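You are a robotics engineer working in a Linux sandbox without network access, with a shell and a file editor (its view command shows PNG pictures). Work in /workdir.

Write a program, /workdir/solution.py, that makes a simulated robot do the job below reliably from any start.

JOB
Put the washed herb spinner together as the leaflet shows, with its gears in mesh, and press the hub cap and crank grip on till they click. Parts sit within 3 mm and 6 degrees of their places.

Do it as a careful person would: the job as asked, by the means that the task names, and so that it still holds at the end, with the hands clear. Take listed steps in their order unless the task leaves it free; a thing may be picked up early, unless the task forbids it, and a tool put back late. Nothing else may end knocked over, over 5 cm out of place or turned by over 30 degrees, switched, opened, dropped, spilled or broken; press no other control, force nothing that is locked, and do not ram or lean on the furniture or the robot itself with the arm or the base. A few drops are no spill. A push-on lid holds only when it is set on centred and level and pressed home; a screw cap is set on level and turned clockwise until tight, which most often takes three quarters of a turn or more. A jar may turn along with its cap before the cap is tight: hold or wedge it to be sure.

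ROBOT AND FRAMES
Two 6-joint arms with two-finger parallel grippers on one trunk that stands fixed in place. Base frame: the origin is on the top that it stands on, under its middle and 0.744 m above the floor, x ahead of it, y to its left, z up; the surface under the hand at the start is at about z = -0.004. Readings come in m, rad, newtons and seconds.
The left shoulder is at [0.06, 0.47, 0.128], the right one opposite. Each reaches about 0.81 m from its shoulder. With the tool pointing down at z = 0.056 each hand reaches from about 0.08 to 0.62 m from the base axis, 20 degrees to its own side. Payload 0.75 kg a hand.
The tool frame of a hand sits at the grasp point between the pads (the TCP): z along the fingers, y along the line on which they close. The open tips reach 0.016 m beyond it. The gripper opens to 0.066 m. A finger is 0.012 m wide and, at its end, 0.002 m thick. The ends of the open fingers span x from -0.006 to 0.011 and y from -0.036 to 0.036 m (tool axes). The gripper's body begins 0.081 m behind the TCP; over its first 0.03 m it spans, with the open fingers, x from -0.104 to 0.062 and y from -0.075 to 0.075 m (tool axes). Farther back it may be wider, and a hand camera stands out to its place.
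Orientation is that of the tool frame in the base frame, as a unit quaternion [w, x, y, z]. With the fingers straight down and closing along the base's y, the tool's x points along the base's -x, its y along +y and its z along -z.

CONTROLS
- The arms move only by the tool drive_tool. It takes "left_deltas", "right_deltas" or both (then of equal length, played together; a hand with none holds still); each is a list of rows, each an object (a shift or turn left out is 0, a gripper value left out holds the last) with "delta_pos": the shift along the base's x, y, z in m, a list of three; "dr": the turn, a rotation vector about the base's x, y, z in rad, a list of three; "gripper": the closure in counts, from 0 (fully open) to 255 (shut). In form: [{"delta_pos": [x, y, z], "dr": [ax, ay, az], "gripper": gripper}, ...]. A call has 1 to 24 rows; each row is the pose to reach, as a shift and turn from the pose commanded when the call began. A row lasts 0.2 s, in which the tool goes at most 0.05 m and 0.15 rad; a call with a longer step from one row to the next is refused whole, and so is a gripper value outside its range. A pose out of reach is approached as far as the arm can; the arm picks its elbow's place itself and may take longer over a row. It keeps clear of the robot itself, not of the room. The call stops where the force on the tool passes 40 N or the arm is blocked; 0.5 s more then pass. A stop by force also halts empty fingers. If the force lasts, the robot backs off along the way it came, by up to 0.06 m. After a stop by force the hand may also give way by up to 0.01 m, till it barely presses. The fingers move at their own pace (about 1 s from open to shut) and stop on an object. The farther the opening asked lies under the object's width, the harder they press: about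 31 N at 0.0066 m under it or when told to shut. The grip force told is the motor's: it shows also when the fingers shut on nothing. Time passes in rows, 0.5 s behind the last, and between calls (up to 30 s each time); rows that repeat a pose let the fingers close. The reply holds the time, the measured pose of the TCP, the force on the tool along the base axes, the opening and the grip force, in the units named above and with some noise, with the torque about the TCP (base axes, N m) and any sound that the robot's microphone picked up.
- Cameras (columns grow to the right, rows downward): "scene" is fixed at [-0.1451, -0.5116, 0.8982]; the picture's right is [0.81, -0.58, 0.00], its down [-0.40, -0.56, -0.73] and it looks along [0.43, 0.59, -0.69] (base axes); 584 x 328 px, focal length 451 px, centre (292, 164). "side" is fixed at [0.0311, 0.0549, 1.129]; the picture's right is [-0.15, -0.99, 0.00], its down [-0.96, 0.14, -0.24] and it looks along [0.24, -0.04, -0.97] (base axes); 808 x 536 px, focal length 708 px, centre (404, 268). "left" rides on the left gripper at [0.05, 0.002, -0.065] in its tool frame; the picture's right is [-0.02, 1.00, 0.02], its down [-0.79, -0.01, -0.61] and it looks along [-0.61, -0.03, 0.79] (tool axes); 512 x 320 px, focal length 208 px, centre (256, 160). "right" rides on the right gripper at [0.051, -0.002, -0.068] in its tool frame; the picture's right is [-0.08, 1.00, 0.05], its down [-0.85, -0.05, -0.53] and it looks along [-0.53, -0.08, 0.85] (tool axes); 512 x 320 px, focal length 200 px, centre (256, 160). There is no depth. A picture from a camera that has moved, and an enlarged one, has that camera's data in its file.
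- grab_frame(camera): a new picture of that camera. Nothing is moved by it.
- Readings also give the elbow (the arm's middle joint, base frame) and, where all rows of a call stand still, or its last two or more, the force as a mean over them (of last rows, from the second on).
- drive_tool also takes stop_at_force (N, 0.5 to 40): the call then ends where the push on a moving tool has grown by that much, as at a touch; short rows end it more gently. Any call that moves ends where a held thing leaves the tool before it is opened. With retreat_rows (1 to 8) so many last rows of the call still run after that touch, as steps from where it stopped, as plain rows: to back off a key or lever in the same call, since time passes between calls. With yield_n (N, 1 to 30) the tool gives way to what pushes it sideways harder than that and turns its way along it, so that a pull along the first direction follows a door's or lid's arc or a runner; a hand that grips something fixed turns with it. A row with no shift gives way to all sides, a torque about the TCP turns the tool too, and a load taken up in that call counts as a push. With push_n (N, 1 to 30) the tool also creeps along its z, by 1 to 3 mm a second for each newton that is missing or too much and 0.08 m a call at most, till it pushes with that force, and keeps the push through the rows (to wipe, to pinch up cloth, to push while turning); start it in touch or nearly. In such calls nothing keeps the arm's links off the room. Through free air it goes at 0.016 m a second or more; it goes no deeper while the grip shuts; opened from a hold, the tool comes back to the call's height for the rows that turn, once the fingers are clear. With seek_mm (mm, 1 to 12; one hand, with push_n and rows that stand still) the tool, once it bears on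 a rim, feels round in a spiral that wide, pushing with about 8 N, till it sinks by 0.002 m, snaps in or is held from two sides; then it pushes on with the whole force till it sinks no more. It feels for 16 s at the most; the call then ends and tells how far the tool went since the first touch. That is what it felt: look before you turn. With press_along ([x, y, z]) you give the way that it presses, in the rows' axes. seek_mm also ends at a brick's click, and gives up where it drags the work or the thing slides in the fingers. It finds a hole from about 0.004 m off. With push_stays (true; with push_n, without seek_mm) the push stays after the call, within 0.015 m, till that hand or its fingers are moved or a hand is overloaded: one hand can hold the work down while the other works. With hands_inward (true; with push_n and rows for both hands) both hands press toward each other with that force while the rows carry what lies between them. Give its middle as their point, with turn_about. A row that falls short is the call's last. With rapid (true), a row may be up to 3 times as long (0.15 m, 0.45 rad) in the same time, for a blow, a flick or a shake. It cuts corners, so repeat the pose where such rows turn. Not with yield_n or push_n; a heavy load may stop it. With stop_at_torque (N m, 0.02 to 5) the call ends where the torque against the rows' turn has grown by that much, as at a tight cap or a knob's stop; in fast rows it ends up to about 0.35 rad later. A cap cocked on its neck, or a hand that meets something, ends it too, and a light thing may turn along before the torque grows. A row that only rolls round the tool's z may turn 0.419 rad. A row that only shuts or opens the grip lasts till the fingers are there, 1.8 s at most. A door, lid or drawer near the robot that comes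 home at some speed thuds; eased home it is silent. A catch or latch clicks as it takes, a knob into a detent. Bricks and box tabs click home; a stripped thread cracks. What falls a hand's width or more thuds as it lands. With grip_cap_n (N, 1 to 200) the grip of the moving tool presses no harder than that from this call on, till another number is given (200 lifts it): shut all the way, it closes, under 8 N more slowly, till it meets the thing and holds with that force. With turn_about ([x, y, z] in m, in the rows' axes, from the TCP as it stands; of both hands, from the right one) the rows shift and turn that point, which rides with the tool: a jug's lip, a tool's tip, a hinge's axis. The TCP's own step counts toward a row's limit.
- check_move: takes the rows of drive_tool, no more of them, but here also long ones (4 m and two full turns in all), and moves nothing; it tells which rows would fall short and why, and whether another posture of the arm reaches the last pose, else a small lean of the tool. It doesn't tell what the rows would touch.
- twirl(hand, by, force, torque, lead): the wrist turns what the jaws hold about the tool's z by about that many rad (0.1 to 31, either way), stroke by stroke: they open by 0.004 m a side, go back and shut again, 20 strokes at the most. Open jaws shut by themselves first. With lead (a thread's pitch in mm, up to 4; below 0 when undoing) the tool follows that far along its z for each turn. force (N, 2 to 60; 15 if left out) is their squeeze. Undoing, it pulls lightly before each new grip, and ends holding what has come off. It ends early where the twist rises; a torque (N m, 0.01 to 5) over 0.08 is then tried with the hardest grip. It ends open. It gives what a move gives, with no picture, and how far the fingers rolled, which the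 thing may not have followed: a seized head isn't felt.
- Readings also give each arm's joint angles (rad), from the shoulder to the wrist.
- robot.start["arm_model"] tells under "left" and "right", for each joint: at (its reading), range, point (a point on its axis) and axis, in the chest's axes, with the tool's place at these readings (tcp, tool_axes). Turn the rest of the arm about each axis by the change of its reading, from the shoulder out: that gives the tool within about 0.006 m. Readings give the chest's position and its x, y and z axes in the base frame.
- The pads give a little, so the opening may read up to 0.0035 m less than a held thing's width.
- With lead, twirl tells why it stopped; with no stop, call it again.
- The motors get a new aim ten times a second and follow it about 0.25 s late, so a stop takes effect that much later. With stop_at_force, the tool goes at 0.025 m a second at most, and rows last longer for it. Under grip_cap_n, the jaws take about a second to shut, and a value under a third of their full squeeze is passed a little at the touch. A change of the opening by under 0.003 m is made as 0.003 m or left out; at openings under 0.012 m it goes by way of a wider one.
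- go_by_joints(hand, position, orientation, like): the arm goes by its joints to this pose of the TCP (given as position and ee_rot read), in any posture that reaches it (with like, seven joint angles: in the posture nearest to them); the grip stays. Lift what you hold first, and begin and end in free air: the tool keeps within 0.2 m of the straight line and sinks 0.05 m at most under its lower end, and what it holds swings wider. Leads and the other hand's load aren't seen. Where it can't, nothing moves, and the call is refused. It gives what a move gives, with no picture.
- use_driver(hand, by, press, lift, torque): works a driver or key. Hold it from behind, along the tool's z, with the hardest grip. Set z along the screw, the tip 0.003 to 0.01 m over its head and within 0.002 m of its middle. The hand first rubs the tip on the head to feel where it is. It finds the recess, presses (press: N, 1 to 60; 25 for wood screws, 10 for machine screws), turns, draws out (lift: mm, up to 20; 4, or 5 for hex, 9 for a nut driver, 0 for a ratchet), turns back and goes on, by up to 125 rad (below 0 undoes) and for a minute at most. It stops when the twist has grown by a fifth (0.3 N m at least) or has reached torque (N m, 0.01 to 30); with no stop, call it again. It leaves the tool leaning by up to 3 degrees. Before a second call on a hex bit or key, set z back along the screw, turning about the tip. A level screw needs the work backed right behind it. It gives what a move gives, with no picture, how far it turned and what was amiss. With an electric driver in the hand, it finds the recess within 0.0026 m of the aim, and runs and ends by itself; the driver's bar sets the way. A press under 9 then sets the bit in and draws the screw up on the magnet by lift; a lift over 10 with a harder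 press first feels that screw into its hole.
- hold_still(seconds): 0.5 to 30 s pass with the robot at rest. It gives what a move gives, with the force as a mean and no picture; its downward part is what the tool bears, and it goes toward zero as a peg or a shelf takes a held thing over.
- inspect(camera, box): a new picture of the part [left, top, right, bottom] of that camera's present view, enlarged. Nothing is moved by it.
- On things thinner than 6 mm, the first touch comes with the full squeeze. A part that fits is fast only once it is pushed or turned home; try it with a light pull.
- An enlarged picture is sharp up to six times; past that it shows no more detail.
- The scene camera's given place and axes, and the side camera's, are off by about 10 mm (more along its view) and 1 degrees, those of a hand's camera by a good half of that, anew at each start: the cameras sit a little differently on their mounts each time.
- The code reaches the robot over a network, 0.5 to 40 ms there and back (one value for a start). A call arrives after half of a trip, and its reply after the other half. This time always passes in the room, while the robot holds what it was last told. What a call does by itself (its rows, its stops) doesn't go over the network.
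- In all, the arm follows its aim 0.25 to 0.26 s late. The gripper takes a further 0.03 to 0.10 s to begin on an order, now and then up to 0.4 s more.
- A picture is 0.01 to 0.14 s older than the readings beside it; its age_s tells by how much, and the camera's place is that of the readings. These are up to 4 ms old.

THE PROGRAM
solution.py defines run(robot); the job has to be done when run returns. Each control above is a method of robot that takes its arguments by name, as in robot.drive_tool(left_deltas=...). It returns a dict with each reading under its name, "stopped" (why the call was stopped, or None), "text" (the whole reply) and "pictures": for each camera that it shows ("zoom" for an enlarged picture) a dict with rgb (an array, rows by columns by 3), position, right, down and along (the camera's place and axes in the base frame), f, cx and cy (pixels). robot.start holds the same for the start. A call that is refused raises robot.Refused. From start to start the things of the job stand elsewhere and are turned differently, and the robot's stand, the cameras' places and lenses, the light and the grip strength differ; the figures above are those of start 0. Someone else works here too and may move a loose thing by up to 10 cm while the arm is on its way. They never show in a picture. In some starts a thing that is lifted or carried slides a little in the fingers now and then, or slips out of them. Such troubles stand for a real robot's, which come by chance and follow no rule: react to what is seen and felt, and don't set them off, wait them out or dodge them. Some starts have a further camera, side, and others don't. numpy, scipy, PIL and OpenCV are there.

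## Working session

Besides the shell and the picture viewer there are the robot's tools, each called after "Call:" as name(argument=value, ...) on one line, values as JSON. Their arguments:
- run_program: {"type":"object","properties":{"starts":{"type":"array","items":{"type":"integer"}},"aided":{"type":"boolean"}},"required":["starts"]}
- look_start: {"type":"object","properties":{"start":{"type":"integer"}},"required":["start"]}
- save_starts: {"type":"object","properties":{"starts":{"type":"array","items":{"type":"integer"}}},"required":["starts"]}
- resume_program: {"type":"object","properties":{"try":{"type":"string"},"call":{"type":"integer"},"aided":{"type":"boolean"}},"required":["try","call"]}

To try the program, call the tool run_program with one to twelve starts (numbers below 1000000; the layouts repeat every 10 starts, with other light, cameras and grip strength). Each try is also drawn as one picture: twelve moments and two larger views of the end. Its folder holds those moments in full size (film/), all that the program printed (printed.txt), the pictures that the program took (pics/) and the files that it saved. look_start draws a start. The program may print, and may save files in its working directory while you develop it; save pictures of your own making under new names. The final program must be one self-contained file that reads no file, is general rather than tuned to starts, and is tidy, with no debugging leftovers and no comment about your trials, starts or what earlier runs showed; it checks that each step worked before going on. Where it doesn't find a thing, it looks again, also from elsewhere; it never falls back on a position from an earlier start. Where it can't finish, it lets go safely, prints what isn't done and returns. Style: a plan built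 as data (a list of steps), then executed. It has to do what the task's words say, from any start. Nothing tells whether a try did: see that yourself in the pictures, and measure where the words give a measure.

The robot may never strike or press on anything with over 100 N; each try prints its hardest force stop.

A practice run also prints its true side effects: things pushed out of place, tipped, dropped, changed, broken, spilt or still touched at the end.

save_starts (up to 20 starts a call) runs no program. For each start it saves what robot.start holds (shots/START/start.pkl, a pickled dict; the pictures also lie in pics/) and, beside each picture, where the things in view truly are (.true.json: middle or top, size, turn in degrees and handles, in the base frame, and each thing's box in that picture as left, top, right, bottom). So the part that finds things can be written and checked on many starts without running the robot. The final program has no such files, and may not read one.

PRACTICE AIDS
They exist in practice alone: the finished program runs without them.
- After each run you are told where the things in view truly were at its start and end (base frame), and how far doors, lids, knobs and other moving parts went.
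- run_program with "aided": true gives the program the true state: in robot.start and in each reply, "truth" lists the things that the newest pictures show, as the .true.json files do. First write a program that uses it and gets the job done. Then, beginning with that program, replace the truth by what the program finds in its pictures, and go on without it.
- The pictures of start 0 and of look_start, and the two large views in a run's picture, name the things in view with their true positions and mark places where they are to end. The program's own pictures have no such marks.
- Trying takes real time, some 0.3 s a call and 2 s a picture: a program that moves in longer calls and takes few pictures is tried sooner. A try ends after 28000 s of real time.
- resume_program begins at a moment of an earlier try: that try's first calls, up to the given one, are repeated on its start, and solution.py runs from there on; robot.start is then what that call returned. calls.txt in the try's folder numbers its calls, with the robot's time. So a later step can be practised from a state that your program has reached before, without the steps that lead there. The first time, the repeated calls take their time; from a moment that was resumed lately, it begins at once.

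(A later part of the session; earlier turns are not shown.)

```bash
cd /workdir && ls && wc -l src/* solution.py && cat build.py dev/hook.py
```

```text
build.py
dev
pics
runs
shots
solution.py
src
start0
tmp
    94 src/10_head.py
    69 src/20_shape.py
   132 src/25_parts.py
   220 src/30_view.py
   296 src/40_arm.py
   195 src/50_scene.py
   115 src/60_plan.py
   439 src/70_job.py
  1606 solution.py
  3166 total
import glob,sys
args=sys.argv[1:]
text=''.join(open(f).read() for f in sorted(glob.glob('/workdir/src/*.py')))
if 'final' in args: text=''.join(l for l in text.splitlines(True) if not l.rstrip().endswith('#dbg')).rstrip()+'\n'
else: text+=''.join(open(f'/workdir/dev/{f}.py').read() for f in ['hook']+args)
compile(text,'solution.py','exec');open('/workdir/solution.py','w').write(text)


import pickle,time
np.set_printoptions(precision=2,suppress=True,linewidth=200)
U=np.r_[[1e3]*3,[57.3]*3]
TK={'spinner bowl':BOWL,'spinner basket':BASKET,'drive plate':PLATE,'spinner lid':LID,'pinion gear':PINION,'idler gear':IDLER,'crank wheel':WHEEL,'hub cap':CAP,'crank grip':GRIP}
KN=dict(zip(TK.values(),'bowl basket plate lid pinion idler wheel cap grip'.split()));NK={v:k for k,v in KN.items()}
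DBG=dict(n=0,robot=None,log=None,truth=None)
def note(*a):
    if DBG['log']: print(DBG['n'],*[round(float(x),2) if isinstance(x,float) else x for x in a],file=DBG['log'],flush=True)
def note_reply(arm):
    if DBG['log']: pickle.dump(dict(n=DBG['n'],side=arm.side,aim=arm.aim,q=arm.reading,strain=arm.strain,wanted=arm.wanted,off=arm.offsets,F=arm.reply[arm.side+'_wrist_force'],w=arm.opening),DBG['views'])
    t=arm.reply['text'];odd=[l for l in t.split('\n') if l and not l.startswith(('left_','right_','chest','t:','left joints','right joints'))]
    if odd or arm.reply['stopped']: note('   TEXT',arm.reply['stopped'],' | '.join(odd)[:300])
def keep(tag,view,items):
    if DBG['log']:
        pickle.dump(dict(n=DBG['n'],tag=tag,pics=[p.n for p in view.pictures],camera=view.camera,scale=view.scale/MM,items=items,screens=[(getattr(s,'half',None) or next((KN[k] for k in KN if k.shape is s),None),b,c) for s,b,c in view.screens]),DBG['views']);DBG['views'].flush()
def note_fit(view,part,f):
    note('  see',part.name,f.score,f.count,{k:round(v,2) for k,v in f.scores.items() if k!='body'} or '','d',difference(f.pose,part.pose)*U,'z',f.pose[2,3]/MM,'tilt',f.pose[:2,2]/DEG,'yaw',round(bearing(f.pose[:3,0])/DEG,1));keep('see',view,[(KN[part.kind],f.pose)])
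def note_spot(view,kind,c,f):
    d=[norm(f.pose[:2,3]-t['centre'][:2]) for t in (DBG['truth'] or [])+(DBG['truth0'] or []) if TK.get(t['name']) is kind]
    note('  spot',KN[kind],c,f.score,f.count,'off',round(min(d+[9.999])/MM),f.pose[:3,3]/MM,f.pose[:2,2]/DEG,{k:round(v,2) for k,v in f.scores.items() if k!='body'} or '');keep('spot',view,[(KN[kind],f.pose)])
def snap(point,size=0.12,cams=('scene',)):
    r=DBG['robot']
    for c in cams:
        p=r.start['pictures'].get(c)
        if p is None: continue
        P=Picture(p);v=View(P,P.camera,1);v.source=lambda box:r.inspect(camera=c,box=box)['pictures']['zoom'];v.zoom(point,size);note('snap',c)
class Counted:
    def __init__(s,r): s.r=r;s.start=r.start;s.Refused=r.Refused;DBG.update(robot=s,log=open('log.txt','w'),views=open('views.pkl','wb'),truth=r.start.get('truth'),truth0=r.start.get('truth'))
    def __getattr__(s,k):
        def call(**a):
            x=getattr(s.r,k)(**a);DBG['n']+=1
            for c,p in (x.get('pictures') or {}).items():p['n']=DBG['n']
            if x.get('truth'):DBG['truth']=x['truth'];pickle.dump(dict(n=DBG['n'],truth=[t for t in x['truth'] if t['name'] in TK]),DBG['views'])
            return x
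        return call
_pi=Picture.__init__
def _pj(s,d): _pi(s,d);s.n=d.get('n')
Picture.__init__=_pj
def tpose(t): return pose(rot_z(t['yaw']*DEG),[*t['centre'][:2],t['foot_top_z'][0]])
def note_truth(kind):
    for t in DBG['truth'] or []:
        if TK.get(t['name']) is kind and t['foot_top_z'][1]>0.05: note('   truth',KN[kind],np.array(t['centre'][:2])/MM,np.array(t['foot_top_z'])/MM,t['yaw'],t.get('tilt'))
_run=run
def run(robot): _run(Counted(robot))
```

```bash
cd /workdir && cat src/70_job*
```

```text
# ---------------------------------------------------------------- the plan

def onto_hexagon(part, shaft, _):
    """The turn that brings the pinion's bore in line with the shaft."""
    return wrap(shaft.yaw - part.yaw, 60 * DEG)


def in_mesh(teeth):
    """The rule for the turn that brings a gear's teeth in step with the pinion's, across a pin at a given bearing."""
    def turn(part, pinion, pin):
        return wrap(pin - (pinion.yaw - pin) * PINION_TEETH / teeth - part.yaw, 2 * np.pi / teeth)
    return turn


@dataclass(frozen=True)
class Step:
    """Fits one part. Lengths are in mm."""
    part: str
    kind: Kind
    base: str  # the seated part by which its place is found
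    seat: tuple  # where its foot ends, in the frame of the base
    gates: tuple  # (height over the seat, tolerance) of each place at which it has to thread in
    mate: str = None  # the part to which its turn is matched,
    phase: object = None  # and the rule for that
    drop: float = 0.0  # how far over its seat it is let go, for want of room for the fingers
    clicks: bool = False


PLAN = [
    Step("basket", BASKET, "bowl", (0, 0, 9.2), ((75, 2.5), (12, 1.5)), drop=6),
    Step("drive plate", PLATE, "bowl", (0, 0, 65.3), ((19, 2.5), (6, 0.8))),
    Step("lid", LID, "drive plate", (0, 0, 8.6), ((40, 1.2), (21, 1.0), (9, 0.7))),
    Step("pinion", PINION, "lid", (0, 0, 12), ((34.5, 0.8), (17, 0.5)), "drive plate", onto_hexagon),
    *(Step(f"idler {i + 1}", IDLER, "lid", tuple(polar(PIN_CIRCLE, i * 120 * DEG, 12)), ((17.5, 0.7), (13.5, 0.5)),
           "pinion", in_mesh(IDLER_TEETH)) for i in range(3)),
    Step("crank wheel", WHEEL, "lid", (0, 0, 11.1), ((15, 0.7),), "pinion", in_mesh(RING_TEETH)),
    Step("hub cap", CAP, "crank wheel", (0, 0, 25.3), ((9, 0.6),), clicks=True),
    Step("crank grip", GRIP, "crank wheel", (CRANK_ARM, 0, 27.2), ((17, 0.6),), clicks=True),
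]


# ---------------------------------------------------------------- carrying it out

class Fitting:
    """Leads a held part onto its seat, measuring both after every move."""

    def __init__(self, job, step):
        self.job, self.step, self.arm, self.scene = job, step, job.fitter, job.scene
        self.part, self.base, self.mate = (job.scene.parts.get(name) for name in (step.part, step.base, step.mate))

    def seat(self, height=0.0):
        return apply(self.base.pose, np.array(self.step.seat) * self.scene.unit + UP * height)

    @property
    def offset(self):
        """Where the part's foot is from its seat, in the axes of the base."""
        return (self.part.place - self.seat()) @ self.base.pose[:3, :3]

    @property
    def tilt(self):
        return swing(self.part.pose[:3, 2], self.base.pose[:3, 2])

    @property
    def turn(self):
        if self.mate is None:
            return 0.0
        return self.step.phase(self.part, self.mate, self.base.yaw + bearing(self.step.seat))

    def reached(self, height):
        return self.offset[2] < height + (3.5 if self.step.clicks else 1.8) * MM

    def tool(self, height):
        """The pose of the hand in which the part is in line with its seat, this high over it."""
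        axes = rot(self.base.pose[:3, 2] * self.turn) @ rot(self.tilt) @ self.part.pose[:3, :3]
        return pose(axes, self.seat(height)) @ inv(self.part.hand)

    def look(self):
        view = self.arm.look(self.scene.scale)
        self.scene.locate_held(view, self.arm)
        self.scene.follow(view, self.base, 3 * MM)
        note(" ERR", self.part.name, self.offset / MM, "tilt", self.tilt[:2] / DEG, "turn", self.turn / DEG, "up", self.arm.held_up / MM)  #dbg

    def lookouts(self, tool):
        """Poses on three sides of this one from which the camera sees base and mate past the held part, best first."""
        def worth(there):
            total = -0.6 * norm(there[:3, 3] - tool[:3, 3]) / MM
            for target in filter(None, (self.base, self.mate)):
                view = self.arm.view_from(there, self.scene.scale)
                view.screen(self.part.kind.shape, there @ self.part.hand, 1.2 * self.scene.unit)
                for other in self.scene.others(target):
                    if other.seated:
                        view.screen(other.kind.shape, other.pose)
                tags = view.outline(target.kind.shape, target.pose)[2]
                marks = tags == (target.kind.mark.tag if target.kind.mark else "")
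                total += min(np.sum(~marks), 200) + (3 if target is self.base else 6) * min(np.sum(marks), 70)
            return total

        sides = [[self.arm.chain.within_reach(shifted(tool, polar(radius * MM, (side + angle) * DEG)))
                  for radius in (25, 50, 85, 120) for angle in (0, 30, 60, 90)] for side in (0, 120, 240)]
        return sorted((max(poses, key=worth) for poses in sides), key=worth, reverse=True)

    def sight(self):
        """Measures base and mate from a lookout. Tells whether they were seen, with the turns that matter."""
        view = self.arm.look(self.scene.scale)
        self.scene.locate_held(view, self.arm)
        fit = self.scene.follow(view, self.base, 15 * MM)
        seen = fit is not None and (fit.marked or not any(self.step.seat[:2]))
        note(" PEEK", self.offset / MM, seen)  #dbg
        if seen and self.mate is not None:
            fit = self.scene.measure(view, self.mate, 2 * MM, tilt=0.1 * DEG, depth=0.1 * MM, turned=True)
            seen = fit.marked and fit.score > Scene.SURE_SCORE
            self.mate.pose = fit.pose if seen else self.mate.pose
        return seen

    def approach(self):
        """Brings the part over its seat, by way of a place from which that can be seen."""
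        height = (self.step.gates[0][0] + 24) * MM
        tool, cost = self.job.planner.delivery(self.arm, self.part, self.seat(height))
        if np.isinf(cost):
            raise Setback(f"the seat of the {self.part.name} is out of reach")
        for lookout in self.lookouts(tool):
            self.job.travel(self.arm, lookout, self.part)
            if self.sight():
                self.arm.move(self.tool(height - 10 * MM), speed=0.08)
                return self.look()
            note("NOTE unmarked")  #dbg
        raise Setback(f"the seat of the {self.part.name} can't be made out")

    def align(self, height, tolerance):
        """Centres, levels and turns the part this high over its seat."""
        for count in range(16):
            miss = self.seat(height) - self.part.place
            patience = 1 + count / 8
            aside, upward = norm(self.offset[:2]), abs(miss[2])
            crooked = abs(self.turn) > (0.7 if self.part.kind.large else 1.5) * DEG * patience
            if aside > 3.5 * MM or upward > 5 * MM or norm(self.tilt) > 1.7 * DEG * patience:
                self.arm.move(self.tool(height + min(1.5 * MM + norm(miss) / 10, 6 * MM)), speed=0.05)
            elif aside > tolerance * patience or upward > 2 * MM or crooked:
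                gain = 0.7 if aside < 1.5 * MM else 1.0
                self.arm.trim(self.part.place, miss * (gain, gain, upward > 1.2 * MM), self.turn)
            else:
                return
            self.look()
        raise Setback(f"the {self.part.name} does not come in line with its seat")

    def sink(self, height):
        """Lowers the part to this height, or until it bears on something."""
        for count in range(16):
            left = self.offset[2] - height
            if left < 0.6 * MM or self.arm.held_up > 4 * MM and count:
                break
            shift = -self.base.pose[:3, 2] * np.clip(left, 2.5 * MM, (7 if count == 0 or height < 5 * MM else 14) * MM)
            if count == 0:
                self.arm.trim(self.part.place, shift)
            else:
                level = np.clip(self.tilt, -DEG, DEG) * (self.arm.held_up < 2 * MM)
                change = nudged(self.part.pose, np.r_[shift, level]) @ inv(self.part.pose)
                self.arm.move(change @ self.arm.goal, speed=0.025, touching=True)
            self.look()
            if height > self.step.drop * MM and self.reached(height):
                break

    def wriggle(self):
        """Circles and twists the part a little, under the light push with which it came to a halt."""
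        goal, pivot = self.arm.goal, pose(None, self.part.place)
        twist = (3 if self.part.kind.large else 9) * DEG
        path = [pivot @ pose(rot_z(twist * np.sin(angle / 2)), polar(2.2 * MM, angle)) @ inv(pivot) @ goal
                for angle in np.arange(12) * np.pi / 3]
        note("WRIGGLE")  #dbg
        self.arm.move(*path, goal, speed=0.1, touching=True)
        self.look()

    def lower(self):
        """Threads the part through each gate in turn, down to its seat or until it jams."""
        stops = [(height + 2.5) * self.scene.unit for height, _ in self.step.gates] + [self.step.drop * MM]
        for (_, tolerance), start, stop in zip(self.step.gates, stops, stops[1:]):
            self.align(start, tolerance * MM)
            self.sink(stop)
            if not self.reached(stop):
                snap(self.part.place, 0.05)  #dbg
                self.wriggle()
                self.sink(stop)
            if not self.reached(stop):
                return

    def press(self):
        """Pushes harder and harder until the part clicks, but not so hard that the robot stops."""
        pushed = 0
        while not self.arm.clicked and pushed < 48 and self.arm.force < 35:
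            more = 4 if self.arm.force < 29 else 2
            self.arm.bear_down(more)
            pushed += more
        if not self.arm.clicked:
            self.arm.pause(3)
        self.arm.bear_down(-pushed)

    def run(self):
        self.arm.clicked = False
        for _ in range(3):
            self.approach()
            try:
                self.lower()
            except Stop:
                self.look()
            if self.reached(self.step.drop * MM):
                break
            self.arm.relax()
        else:
            raise Setback(f"the {self.part.name} does not go down onto its seat")
        if self.step.clicks:
            self.press()
            if not self.arm.clicked:
                raise Setback(f"the {self.part.name} did not click")
        self.job.release(self.arm, self.part, (5 if self.step.drop else 9) * MM)

    def check(self):
        """Looks from above where on the stack the part is, and whether that is its seat."""
        scene, part = self.scene, self.part
        top = scene.columns(scene.others())[:, 2].max()
        post = (*self.seat()[:2], max(top + 35 * MM, 0.155 if part.pose is not None else 0.2))
        self.arm.travel(pose(facing(self.arm.heading(self.seat())), post), post[2])
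        view = self.arm.look(scene.scale)
        if scene.follow(view, self.base, 10 * MM) is None:
            raise Setback(f"the {self.base.name} is not where it should be")
        if part.pose is None:
            spots = [place for _, place in view.spots(part.kind, self.seat(8 * MM)[2]) if norm(place - self.seat()) < 0.1]
            fits = [scene.match(view, part.kind, pose(None, place), 15 * MM, 8 * DEG, 8 * MM, turned=True)
                    for place in [self.seat(), *spots]]
            part.pose = max(fits, key=lambda fit: fit.score).pose
        else:
            part.pose = pose(rot(self.tilt) @ part.pose[:3, :3], self.seat())
        scene.locate(view, part, 4 * MM, tilt=3 * DEG)
        note("CHECK", self.part.name, self.offset / MM, "tilt", self.tilt[:2] / DEG); note_truth(self.part.kind)  #dbg
        slack = (4 if self.step.clicks and self.arm.clicked else 2) * MM
        part.seated = (norm(self.offset[:2]) < 1.2 * slack and -5 * MM < self.offset[2] < slack
                       and norm(self.tilt) < (1.6 if part.kind.large else 5) * DEG)


class Job:
    ATTEMPTS = 4

    def __init__(self, robot, plan):
        self.plan = plan
        self.fitter, self.helper = Arm(robot, "left"), Arm(robot, "right")
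        self.scene = Scene({plan[0].base: BOWL, **{step.part: step.kind for step in plan}})
        self.planner = None

    def park(self, arm):
        arm.travel(pose(facing(0), arm.chain.shoulder + (0.22, 0, 0.14)), 0.19)

    def travel(self, arm, tool, part=None):
        """Takes a hand, with the part that it holds, to a pose by a way that clears everything on the table."""
        arm.travel(tool, self.planner.safe_height(arm, tool, part))

    def find_bowl(self):
        """Finds the bowl, and by it the size of the parts, the height of the table and the fitting arm's errors."""
        bowl = self.scene.parts["bowl"]
        bowl.pose = self.scene.survey(self.fitter, [bowl], self.scene.table, tilt=4 * DEG, depth=8 * MM).get(bowl)
        self.require(bowl)
        self.scene.calibrate(self.fitter, bowl, known=False)
        bowl.seated = True

    def find_lost(self):
        lost = [part for part in self.scene.parts.values() if part.pose is None]
        for part, found in self.scene.survey(self.fitter, lost, self.scene.table).items():
            part.pose = found

    def find_parts(self):
        self.find_lost()
        self.require(*self.scene.parts.values())
        self.planner = Planner(self.scene)

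    def find_stack(self):
        """Finds the seated parts again, by the topmost large one."""
        top = max((part for part in self.scene.others() if part.seated and part.kind.large), key=lambda p: p.place[2])
        found = self.scene.survey(self.fitter, [top], top.place[2], tilt=0.3 * DEG, depth=0.3 * MM).get(top)
        if found is None:
            raise Setback(f"the {top.name} is nowhere to be seen")
        self.scene.put(top, pose(rot_z(top.yaw), (*found[:2, 3], top.place[2])))

    def calibrate_helper(self):
        self.park(self.fitter)
        self.scene.calibrate(self.helper, self.scene.parts["crank wheel"], known=True)
        self.park(self.helper)

    def bring_bowl(self):
        """Moves the bowl nearer, if it stands too far off for the hand to work upright over it."""
        bowl = self.scene.parts["bowl"]
        if norm((bowl.place - self.fitter.chain.shoulder)[:2]) > 0.515:
            self.pick(bowl, self.planner.grasp(bowl, [self.fitter], 30, lean_cost=3.0))
            self.set_down(self.fitter)

    @staticmethod
    def require(*parts):
        for part in parts:
            if part.pose is None:
                raise Setback(f"the {part.name} is nowhere to be seen")

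    def pick(self, part, grasp):
        if np.isinf(grasp.cost):
            raise Setback(f"the {part.name} can't be got at")
        arm, scene, planned = grasp.arm, self.scene, part.place.copy()
        note("PICK", part.name, arm.side, grasp.heading / DEG, grasp.lean / DEG, grasp.side, grasp.cost, planned / MM)  #dbg
        arm.grip(part.kind.hold.opening * MM)
        self.travel(arm, shifted(grasp.tool(part, scene.unit), UP * 65 * MM))
        scene.locate(arm.look(scene.scale), part, 20 * MM, turned=True)
        if norm(part.place - planned) > 18 * MM:
            raise Setback(f"the {part.name} has been moved")
        for height, speed in ((25, 0.08), (9, 0.04), (1, 0.025)):
            arm.move(shifted(grasp.tool(part, scene.unit), UP * height * MM), speed=speed)
            scene.locate(arm.look(scene.scale), part, 5 * MM)
        for _ in range(3):
            miss = grasp.tool(part, scene.unit)[:3, 3] - arm.tool[:3, 3]
            if norm(miss) < 1.3 * MM:
                break
            arm.trim(arm.tool[:3, 3], miss)
            scene.locate(arm.look(scene.scale), part, 3 * MM)
        arm.grip(0)
        note("  grip", arm.opening / MM, part.kind.hold.width * scene.scale)  #dbg
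        if not max(Arm.EMPTY, part.kind.hold.width * scene.unit - 5 * MM) < arm.opening < (part.kind.hold.width + 4) * MM:
            raise Setback(f"the fingers missed the {part.name}")
        arm.load, part.hand = part, inv(arm.tool) @ part.pose
        scene.locate_held(arm.look(scene.scale), arm, tilt=4 * DEG)
        arm.move(shifted(arm.tool, UP * 35 * MM), speed=0.06)
        scene.locate_held(arm.look(scene.scale), arm, tilt=4 * DEG)

    def release(self, arm, part, gap):
        arm.relax()
        arm.grip(arm.opening + gap)
        arm.unload()
        arm.move(shifted(arm.tool, UP * 28 * MM), speed=0.04)

    def set_down(self, arm):
        """Stands the held part, if there is one, on a free spot of the table."""
        part = arm.load
        if part is None:
            return
        tool = self.planner.free_spot(arm, part, self.fitter)
        note("SET DOWN", part.name, tool[:3, 3] / MM, heading_of(tool) / DEG)  #dbg
        foot = (tool @ part.hand)[:3, 3]
        self.travel(arm, shifted(tool, UP * 25 * MM), part)
        self.scene.locate_held(arm.look(self.scene.scale), arm)
        tool = pose(rot(swing(part.pose[:3, 2], UP)) @ part.pose[:3, :3], foot) @ inv(part.hand)
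        arm.move(shifted(tool, UP * 4 * MM), speed=0.05)
        for _ in range(6):
            arm.trim(part.place, -UP * 3 * MM, touching=True)
            if arm.held_up > 3.5 * MM:
                break
        self.release(arm, part, 12 * MM)
        self.scene.locate(arm.look(self.scene.scale), part, 6 * MM)

    def fetch(self, part):
        """Gets a part into the fitting hand; by way of a handier spot, where it can't be taken as it lies."""
        self.require(part)
        grasp = self.planner.grasp(part, [self.fitter], part.kind.lean, lean_cost=3.0)
        if grasp.cost > 5 + 3 * part.kind.large:
            shift = self.planner.grasp(part, [self.fitter, self.helper], 40, lean_cost=1.0)
            if shift.cost < grasp.cost - 2:
                if shift.arm is self.helper:
                    self.park(self.fitter)
                self.pick(part, shift)
                self.set_down(shift.arm)
                if shift.arm is self.helper:
                    self.park(self.helper)
                grasp = self.planner.grasp(part, [self.fitter], part.kind.lean, lean_cost=3.0)
        self.pick(part, grasp)

    def fit(self, step):
        fitting = Fitting(self, step)
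        if fitting.part.pose is None:
            fitting.check()
        if not fitting.part.seated:
            self.fetch(fitting.part)
            fitting.run()
            fitting.check()
        if not fitting.part.seated:
            raise Setback(f"the {step.part} is not seated")

    def withdraw(self, arm):
        """Takes a hand straight up from the work. It keeps what it has taken, and lets go of anything else."""
        arm.relax()
        if arm.load is not None and arm.opening < Arm.EMPTY:
            arm.load.pose = None
            arm.unload()
        if arm.load is None:
            arm.grip(arm.opening + 8 * MM)
        if arm.tool[2, 3] < 0.19:
            arm.move(shifted(arm.tool, UP * (0.2 - arm.tool[2, 3])), speed=0.08)
        if arm.load is None:
            arm.grip(Arm.FULL_OPENING)

    def clear_hands(self):
        self.withdraw(self.helper)
        self.withdraw(self.fitter)
        self.set_down(self.helper)
        self.park(self.helper)

    def take_stock(self):
        """Looks how things lie now, and leaves both hands empty."""
        self.clear_hands()
        if self.planner is not None:
            self.find_stack()
            self.set_down(self.fitter)
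            self.withdraw(self.fitter)
            self.find_lost()

    def attempt(self, task, *arguments):
        """Does a task. After a setback it takes stock and begins the task again."""
        for count in range(self.ATTEMPTS):
            try:
                if count:
                    self.take_stock()
                return task(*arguments)
            except Setback as setback:
                note("SETBACK", setback); snap(self.fitter.tool[:3, 3] - UP * 0.04, 0.15)  #dbg
                reason = setback
        raise reason

    def finish(self):
        """Sets down what the hands still hold, and takes them clear of the work."""
        for arm in (self.helper, self.fitter):
            for action in (self.withdraw, self.set_down, self.withdraw, self.park):
                with suppress(Setback):
                    action(arm)

    def run(self):
        try:
            for task in (self.clear_hands, self.find_bowl, self.find_parts, self.calibrate_helper, self.bring_bowl):
                self.attempt(task)
            for step in self.plan:
                self.attempt(self.fit, step)
            note("ALL DONE")  #dbg
        except Setback as setback:
            print("Not fitted:", ", ".join(s.part for s in self.plan if not self.scene.parts[s.part].seated), "-", setback)
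        self.finish()


def run(robot):
    Job(robot, PLAN).run()
```

```bash
cd /workdir && cat src/10_head.py src/40_arm.py
```

```text
"""Puts the herb spinner together: basket, drive plate, lid, pinion, idlers, crank wheel, hub cap, crank grip.

Each part is found by its colour and then measured by fitting its known outline to the hand camera's
pictures. The held part and its seat are measured in the same view, so the arm's own errors cancel.
"""
import re
from contextlib import suppress
from dataclasses import dataclass, field
from itertools import product

import cv2
import numpy as np
from scipy.optimize import least_squares
from scipy.spatial.transform import Rotation

MM = 1e-3
DEG = np.pi / 180
UP = np.array([0.0, 0.0, 1.0])
WORK_AREA = (0.06, 0.66), (-0.36, 0.68)
norm, inv = np.linalg.norm, np.linalg.inv


# ---------------------------------------------------------------- geometry

def rot(vector):
    return Rotation.from_rotvec(np.array(vector, float)).as_matrix()


def rot_z(angle):
    return rot(UP * angle)


def rotvec(matrix):
    return Rotation.from_matrix(matrix).as_rotvec()


def pose(rotation=None, position=None):
    result = np.eye(4)
    if rotation is not None:
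        result[:3, :3] = rotation
    if position is not None:
        result[:3, 3] = position
    return result


def apply(frame, points):
    return np.asarray(points) @ frame[:3, :3].T + frame[:3, 3]


def shifted(frame, shift):
    return pose(frame[:3, :3], frame[:3, 3] + shift)


def nudged(frame, change):
    """The frame, shifted by change[:3] and turned about its own origin by change[3:]."""
    return pose(rot(change[3:6]) @ frame[:3, :3], frame[:3, 3] + change[:3])


def difference(goal, frame):
    return np.r_[goal[:3, 3] - frame[:3, 3], rotvec(goal[:3, :3] @ frame[:3, :3].T)]


def unit(vector):
    return vector / (norm(vector, axis=-1, keepdims=True) + 1e-12)


def swing(a, b):
    """The least turn that takes direction a to direction b, as a rotation vector."""
    axis = np.cross(a, b)
    return unit(axis) * np.arctan2(norm(axis), np.dot(a, b))


def wrap(angle, period=2 * np.pi):
    return (angle + period / 2) % period - period / 2


def bearing(vector):
    return np.arctan2(vector[1], vector[0])


def heading_of(tool):
    """The way that a hand faces: level, across its closing line, from its camera toward its fingers."""
    return bearing(tool[:3, 1]) - np.pi / 2


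def facing(heading, lean=0.0):
    """The tool's axes with the fingers down, its camera looking along heading, and the tips leaning that way."""
    return rot_z(heading) @ rot((0, -lean, 0)) @ np.diag([-1.0, 1.0, -1.0])


def polar(radius, angle, height=0.0):
    return np.stack(np.broadcast_arrays(radius * np.cos(angle), radius * np.sin(angle), height), -1)


# ---------------------------------------------------------------- the arms

class Setback(Exception):
    """A step did not work out and has to be begun again."""


class Stop(Setback):
    """The robot has stopped a move."""


class Chain:
    """The kinematics of one arm."""
    JOINTS = [0, 1, 3, 4, 5, 6]
    LEAST_ELBOW, MOST_STRETCH, MOST_BEND = 0.4, 0.592, 2.08
    STIFFNESS = np.array([43.0, 265.0, 227.0, 78.0, 37.0, 10.0])
    SOFTNESS = np.array([[0, 0, 0], [54, 54, 18], [0, 43, 56], [0, 0, 0], [0, 0, 31], [0, 0, 0]]) * 1e-3
    DRAG, DRAG_BY_LOAD = np.array([4.3, 0.6, 1.0, 1.8, 1.6, 4.0]) * 1e-3, np.array([0, 0.48, 0.55, 0, 0, 0])

    def __init__(self, start, side):
        model, chest = start["arm_model"][side], np.array(start["chest position"])
        self.rest, self.limits, points, axes = (np.array(model[key], float)[self.JOINTS]
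                                                for key in ("at", "range", "point", "axis"))
        self.points, self.axes = points + chest, unit(axes)
        self.spins = np.array([np.cross(np.eye(3), axis) for axis in self.axes])
        self.rest_tool = pose(Rotation.from_matrix(np.array(model["tool_axes"]).T).as_matrix(), model["tcp"] + chest)
        self.shoulder, elbow, wrist = self.points[[1, 2, 4]]
        self.span = norm(elbow - self.shoulder) + norm(wrist - elbow)
        self.hand = norm(self.rest_tool[:3, 3] - wrist)
        self.limits[2, 0] = self.LEAST_ELBOW

    def links(self, joints):
        turns = (joints - self.rest)[:, None, None]
        turns = np.eye(3) + np.sin(turns) * self.spins + (1 - np.cos(turns)) * self.spins @ self.spins
        frames = [np.eye(4)]
        for turn, point in zip(turns, self.points):
            frames.append(frames[-1] @ pose(turn, point - turn @ point))
        return np.array(frames[1:])

    def forward(self, joints):
        return self.links(joints)[-1] @ self.rest_tool

    def skeleton(self, joints):
        """The joints' axes, a point on each, and the TCP."""
        frames = self.links(joints)
        axes = np.einsum("kij,kj->ki", frames[:, :3, :3], self.axes)
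        points = np.einsum("kij,kj->ki", frames[:, :3, :3], self.points) + frames[:, :3, 3]
        return axes, points, (frames[-1] @ self.rest_tool)[:3, 3]

    def jacobian(self, joints):
        axes, points, tcp = self.skeleton(joints)
        return np.c_[np.cross(axes, tcp - points), axes].T

    def droop(self, joints):
        """How far each joint's aim has to lead it to bear the arm's own weight."""
        axes, points, tcp = self.skeleton(joints)
        limbs = np.diff([points[1], points[2], points[4], tcp], axis=0)
        return (self.SOFTNESS * np.cross(axes[:, None], limbs)[..., 2]).sum(1)

    def drag(self, joints):
        """How far each joint's aim has to lead it to overcome a middling friction, which grows with the load."""
        return self.DRAG + self.DRAG_BY_LOAD * np.abs(self.droop(joints))

    def inverse(self, goal, joints):
        for _ in range(25):
            error = difference(goal, self.forward(joints))
            if np.abs(error).max() < 1e-6:
                break
            slope = self.jacobian(joints)
            step = np.linalg.solve(slope.T @ slope + 1e-5 * np.eye(6), slope.T @ error)
            joints = np.clip(joints + step * min(1, 0.5 / np.abs(step).max()), *self.limits.T)
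        return joints

    def posture(self, tool):
        """How far the wrist is from the shoulder at this pose, how far it is bent, and how far it is twisted."""
        wrist = tool[:3, 3] - self.hand * tool[:3, 2] - self.shoulder
        stretch = norm(wrist)
        slope = np.arcsin(wrist[2] / stretch) - np.arccos(min(stretch / self.span, 1))
        forearm = polar(np.cos(slope), bearing(wrist), np.sin(slope))
        return stretch, np.arccos(forearm @ tool[:3, 2]), wrap(heading_of(tool) - bearing(wrist))

    def within_reach(self, tool):
        """The pose, drawn in toward the shoulder as far as it takes to reach it."""
        inward = -polar(MM, bearing(tool[:3, 3] - self.shoulder))
        for _ in range(250):
            stretch, bend, _ = self.posture(tool)
            if stretch < self.MOST_STRETCH and bend < self.MOST_BEND:
                break
            tool = shifted(tool, inward)
        return tool


class Arm:
    """One arm with its gripper and camera. Its moves take up the joints' friction in advance."""
    NUDGE = np.array([0, 0, 0, 0, 0, 0.04])
    FINE = [1, 3, 4, 5]
    EMPTY, FULL_OPENING = 0.7 * MM, 66.1 * MM

    def __init__(self, robot, side):
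        self.robot, self.side, self.chain = robot, side, Chain(robot.start, side)
        self.offsets, self.strain, self.lead, self.friction = np.zeros(6), np.zeros(6), np.zeros(6), np.ones(6)
        self.last_way, self.last_lag, self.reversals = np.zeros(6), np.zeros(6), np.zeros(6)
        self.load, self.clicked, self.calibrated = None, False, False
        self._take(robot.start)
        self._reset_aim(self.chain.droop(self.reading))
        self.picture = Picture(robot.start["pictures"][side])
        self.mount = inv(self.tool) @ self.picture.camera

    def _take(self, reply):
        self.reply = reply
        self.reading = np.array(reply[self.side + "_joint angles"], float)[Chain.JOINTS]
        self.opening, self.force = reply[self.side + "_grip_width"], norm(reply[self.side + "_wrist_force"])
        if self.load is not None:
            self.load.pose = self.tool @ self.load.hand
        self.clicked |= re.search(r"heard.*(snap|click)", reply.get("text") or "") is not None

    def _reset_aim(self, lead):
        self.wanted, self.aim, self.strain = self.reading, self.reading + lead, np.zeros(6)

    def _rebase(self):
        """Takes the place where the arm has come to rest as the one that its present aim stands for."""
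        self.wanted = self.reading
        self.lead = self.aim - self.reading - self.strain - self.chain.droop(self.reading)

    @property
    def joints(self):
        return self.reading + self.offsets

    @property
    def tool(self):
        return self.chain.forward(self.joints)

    @property
    def goal(self):
        """Where the tool would be if nothing held it back."""
        return self.chain.forward(self.wanted + self.offsets)

    @property
    def held_up(self):
        """How far something keeps the tool above its goal."""
        return self.tool[2, 3] - self.goal[2, 3]

    def heading(self, point):
        return bearing(point[:2] - self.chain.shoulder[:2])

    def _call(self, control, **arguments):
        try:
            return control(**arguments)
        except self.robot.Refused as refusal:
            raise Setback(f"the robot refused a call ({refusal})") from refusal

    def _drive(self, rows, **options):
        self._take(self._call(self.robot.drive_tool, **{self.side + "_deltas": rows}, **options))
        note_reply(self)  #dbg

    def _send(self, aims):
        """Sends joint aims as rows of tool poses, split where a step is too long for one row."""
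        rows = [self.aim]
        for aim in aims:
            step = difference(self.chain.forward(aim), self.chain.forward(rows[-1]))
            count = int(max(norm(step[:3]) / 0.044, norm(step[3:]) / 0.135)) + 1
            rows += list(np.linspace(rows[-1], aim, count + 1)[1:])
        for first in range(1, len(rows), 24):
            batch, origin = rows[first:first + 24], self.chain.forward(self.aim)
            changes = [difference(self.chain.forward(aim), origin).tolist() for aim in batch]
            self.aim = batch[-1]
            self._drive([{"delta_pos": change[:3], "dr": change[3:]} for change in changes])
            if self.reply["stopped"] or "short" in self.reply["text"]:
                self._reset_aim(self.chain.droop(self.reading))
                raise Stop(f"the {self.side} arm stopped ({self.reply['stopped'] or 'out of reach'})")

    def _follow(self, path, touching):
        """Takes the joints along a path, each aim leading by the friction in its direction of travel."""
        aims, anchor = [self.aim], path[0]
        travel = np.ptp(path, axis=0)
        for joints in path[1:]:
            moving = np.abs(joints - anchor) > np.minimum(0.5e-3, travel / 20)
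            way = np.sign(np.where(moving, joints - anchor, self.strain)) * (travel > 0.4e-3)
            self.strain = way * self.friction * self.chain.drag(joints)
            anchor, self.wanted = np.where(moving, joints, anchor), joints - self.offsets
            aims.append(self.wanted + self.chain.droop(self.wanted) + self.lead + self.strain)
        before, last = self.reading, aims[-1]
        # The motors ignore a tiny step, unless it comes together with a roll of the wrist.
        if not touching and norm(difference(self.chain.forward(last), self.chain.forward(self.aim))[:3]) < 2 * MM:
            aims[-1:] = last + self.NUDGE, last
        self._send(aims[1:] + [last])
        if touching:
            self.last_way = np.zeros(6)
        else:
            self._learn_friction(self.reading - before)

    def _learn_friction(self, moved):
        """A joint that has turned back shows its friction in how far its lag has changed."""
        lag = self.aim - self.reading - self.chain.droop(self.reading)
        way = np.sign(self.strain) * (moved * np.sign(self.strain) > 1.5e-3)
        if np.abs(moved[1:3]).max() > 0.2:
            self.last_way = np.zeros(6)
        turned = way * self.last_way < 0
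        self.reversals += turned
        surprise = np.clip((way * (lag - self.last_lag) / 2 - 0.3e-3) / self.chain.drag(self.joints) - self.friction,
                           -0.5, 0.5)
        self.friction = np.clip(self.friction + turned * surprise / np.minimum(self.reversals + 1.5, 8), 0.1, 2)
        self.last_way, self.last_lag = np.where(way, way, self.last_way), np.where(way, lag, self.last_lag)

    def move(self, *goals, speed=0.16, touching=False):
        """Moves the tool through poses in straight lines. In touch it goes on from its goal, not from its place."""
        if not touching:
            self._rebase()
        path, origin = [self.wanted + self.offsets], self.goal
        for goal in goals:
            change = difference(goal, origin)
            length = max(norm(change[:3]), 0.3 * norm(change[3:])) / (0.2 * speed)
            paces = np.ones(1) if length < 0.4 else np.r_[0.35, np.ones(int(length + 0.3)), 0.35]
            for share in np.cumsum(paces) / paces.sum():
                path.append(self.chain.inverse(self.chain.within_reach(nudged(origin, change * share)), path[-1]))
            origin = goal
        self._follow(path, touching)
        note("   move", self.side, change * U, "miss", difference(self.tool, goal) * U, "W", self.friction)  #dbg

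    def travel(self, goal, height):
        """Goes to a pose by way of this height, turning the way round that keeps the wrist from winding up."""
        here = self.tool
        up, over = (shifted(end, UP * max(0.0, height - end[2, 3])) for end in (here, goal))
        turn = self.chain.posture(over)[2] - self.chain.posture(up)[2]
        turn += wrap(self.heading(over[:3, 3]) - self.heading(up[:3, 3]))
        halfway = [pose(rot_z(turn / 2) @ up[:3, :3], (up[:3, 3] + over[:3, 3]) / 2)] * bool(abs(turn) > 2.2)
        self.move(*[up] * bool(height > here[2, 3]), *halfway, *[over] * bool(height > goal[2, 3]), goal)

    def trim(self, point, shift, spin=0.0, touching=False):
        """Shifts a point of the tool finely. The waist and the elbow, whose steps are coarse, stay still."""
        if not touching:
            self._rebase()
        joints, step = self.wanted + self.offsets, np.zeros(6)
        slope = self.chain.jacobian(joints)[:, self.FINE]
        at_point = slope[:3] + np.cross(slope[3:].T, point - self.tool[:3, 3]).T
        step[self.FINE] = np.linalg.solve(np.vstack([at_point, slope[5]]), np.r_[shift, spin])
        rows = int(max(norm(shift) / (4 * MM), abs(spin) / (4 * DEG))) + 1
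        self._follow(np.linspace(joints, joints + step, rows + 1), touching)
        note("   trim", np.array(shift) / MM, spin / DEG, "miss", difference(self.tool, self.goal)[:3] / MM)  #dbg

    def bear_down(self, newtons):
        """Adds a straight downward push, by leading each soft joint with its share of the load."""
        joints = self.wanted + self.offsets
        step = -newtons * self.chain.jacobian(self.joints)[2] / Chain.STIFFNESS
        self._follow(np.linspace(joints, joints + step, int(abs(newtons) / 4) + 2), touching=True)
        note("   bear", newtons, "miss", difference(self.tool, self.goal)[:3] / MM, "F", self.reply[self.side + "_wrist_force"])  #dbg

    def pause(self, seconds):
        self._drive([{"delta_pos": [0, 0, 0]}] * round(5 * seconds))

    def relax(self):
        """Takes the push off whatever the hand bears on."""
        with suppress(Stop):
            self.move(self.tool, speed=0.04, touching=True)

    def unload(self):
        self.load.hand, self.load = None, None

    def grip(self, opening):
        counts = int(np.clip(round(255 * (1 - opening / self.FULL_OPENING)), 0, 255))
        self._drive([{"gripper": counts}] * 2)

    def view_from(self, tool, scale):
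        """The camera's view from this pose of the hand, in which the fingers hide what they cover."""
        view = View(self.picture, tool @ self.mount, scale)
        view.screen(Fingers(self.opening), tool, MM)
        return view

    def look(self, scale):
        self.picture = Picture(self._call(self.robot.grab_frame, camera=self.side)["pictures"][self.side])
        view = self.view_from(self.tool, scale)
        view.source = lambda box: self._call(self.robot.inspect, camera=self.side, box=box)["pictures"]["zoom"]
        return view

    def calibrate(self):
        """Finds where the camera really sits, from the dark outline of the open fingers."""
        if self.calibrated:
            return
        view, fingers, tool = self.look(1.0), Fingers(self.opening), self.tool
        view.screens = []
        picture, points = view.pictures[0], view.local(apply(tool, fingers.points * MM))
        cores = np.array([fingers.place((2, 2, 4), side) for side in np.sign(fingers.points[:, 1])])
        pixels = picture.project(points)
        ahead = picture.project(view.local(apply(tool, (fingers.points + fingers.tangents) * MM)))
        inward = unit(ahead - pixels)[:, ::-1] * (2.5, -2.5)
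        inward *= np.sign(((picture.project(view.local(apply(tool, cores * MM))) - pixels) * inward).sum(1))[:, None]
        steps = np.arange(-15, 16) * MM
        shifts = np.stack(np.meshgrid(steps, steps, 1.5 * steps[::2]), -1).reshape(-1, 3)
        pixels, light = picture.project(points + shifts[:, None]), np.log(picture.rgb.max(-1) + 12)
        contrast = np.tanh(2 * (picture.sample(pixels - inward, light) - picture.sample(pixels + inward, light)))
        guess = shifted(tool, view.camera[:3, :3] @ shifts[contrast.mean(1).argmax()])
        fit = view.fit(fingers, guess, 3 * MM, 0.4 * DEG, 0.4 * DEG, reach=1.5 * MM)
        if fit.score > 0.6:
            self.mount, self.calibrated = inv(fit.pose) @ view.camera, True
        note("FINGERS", self.side, fit.score)  #dbg
```

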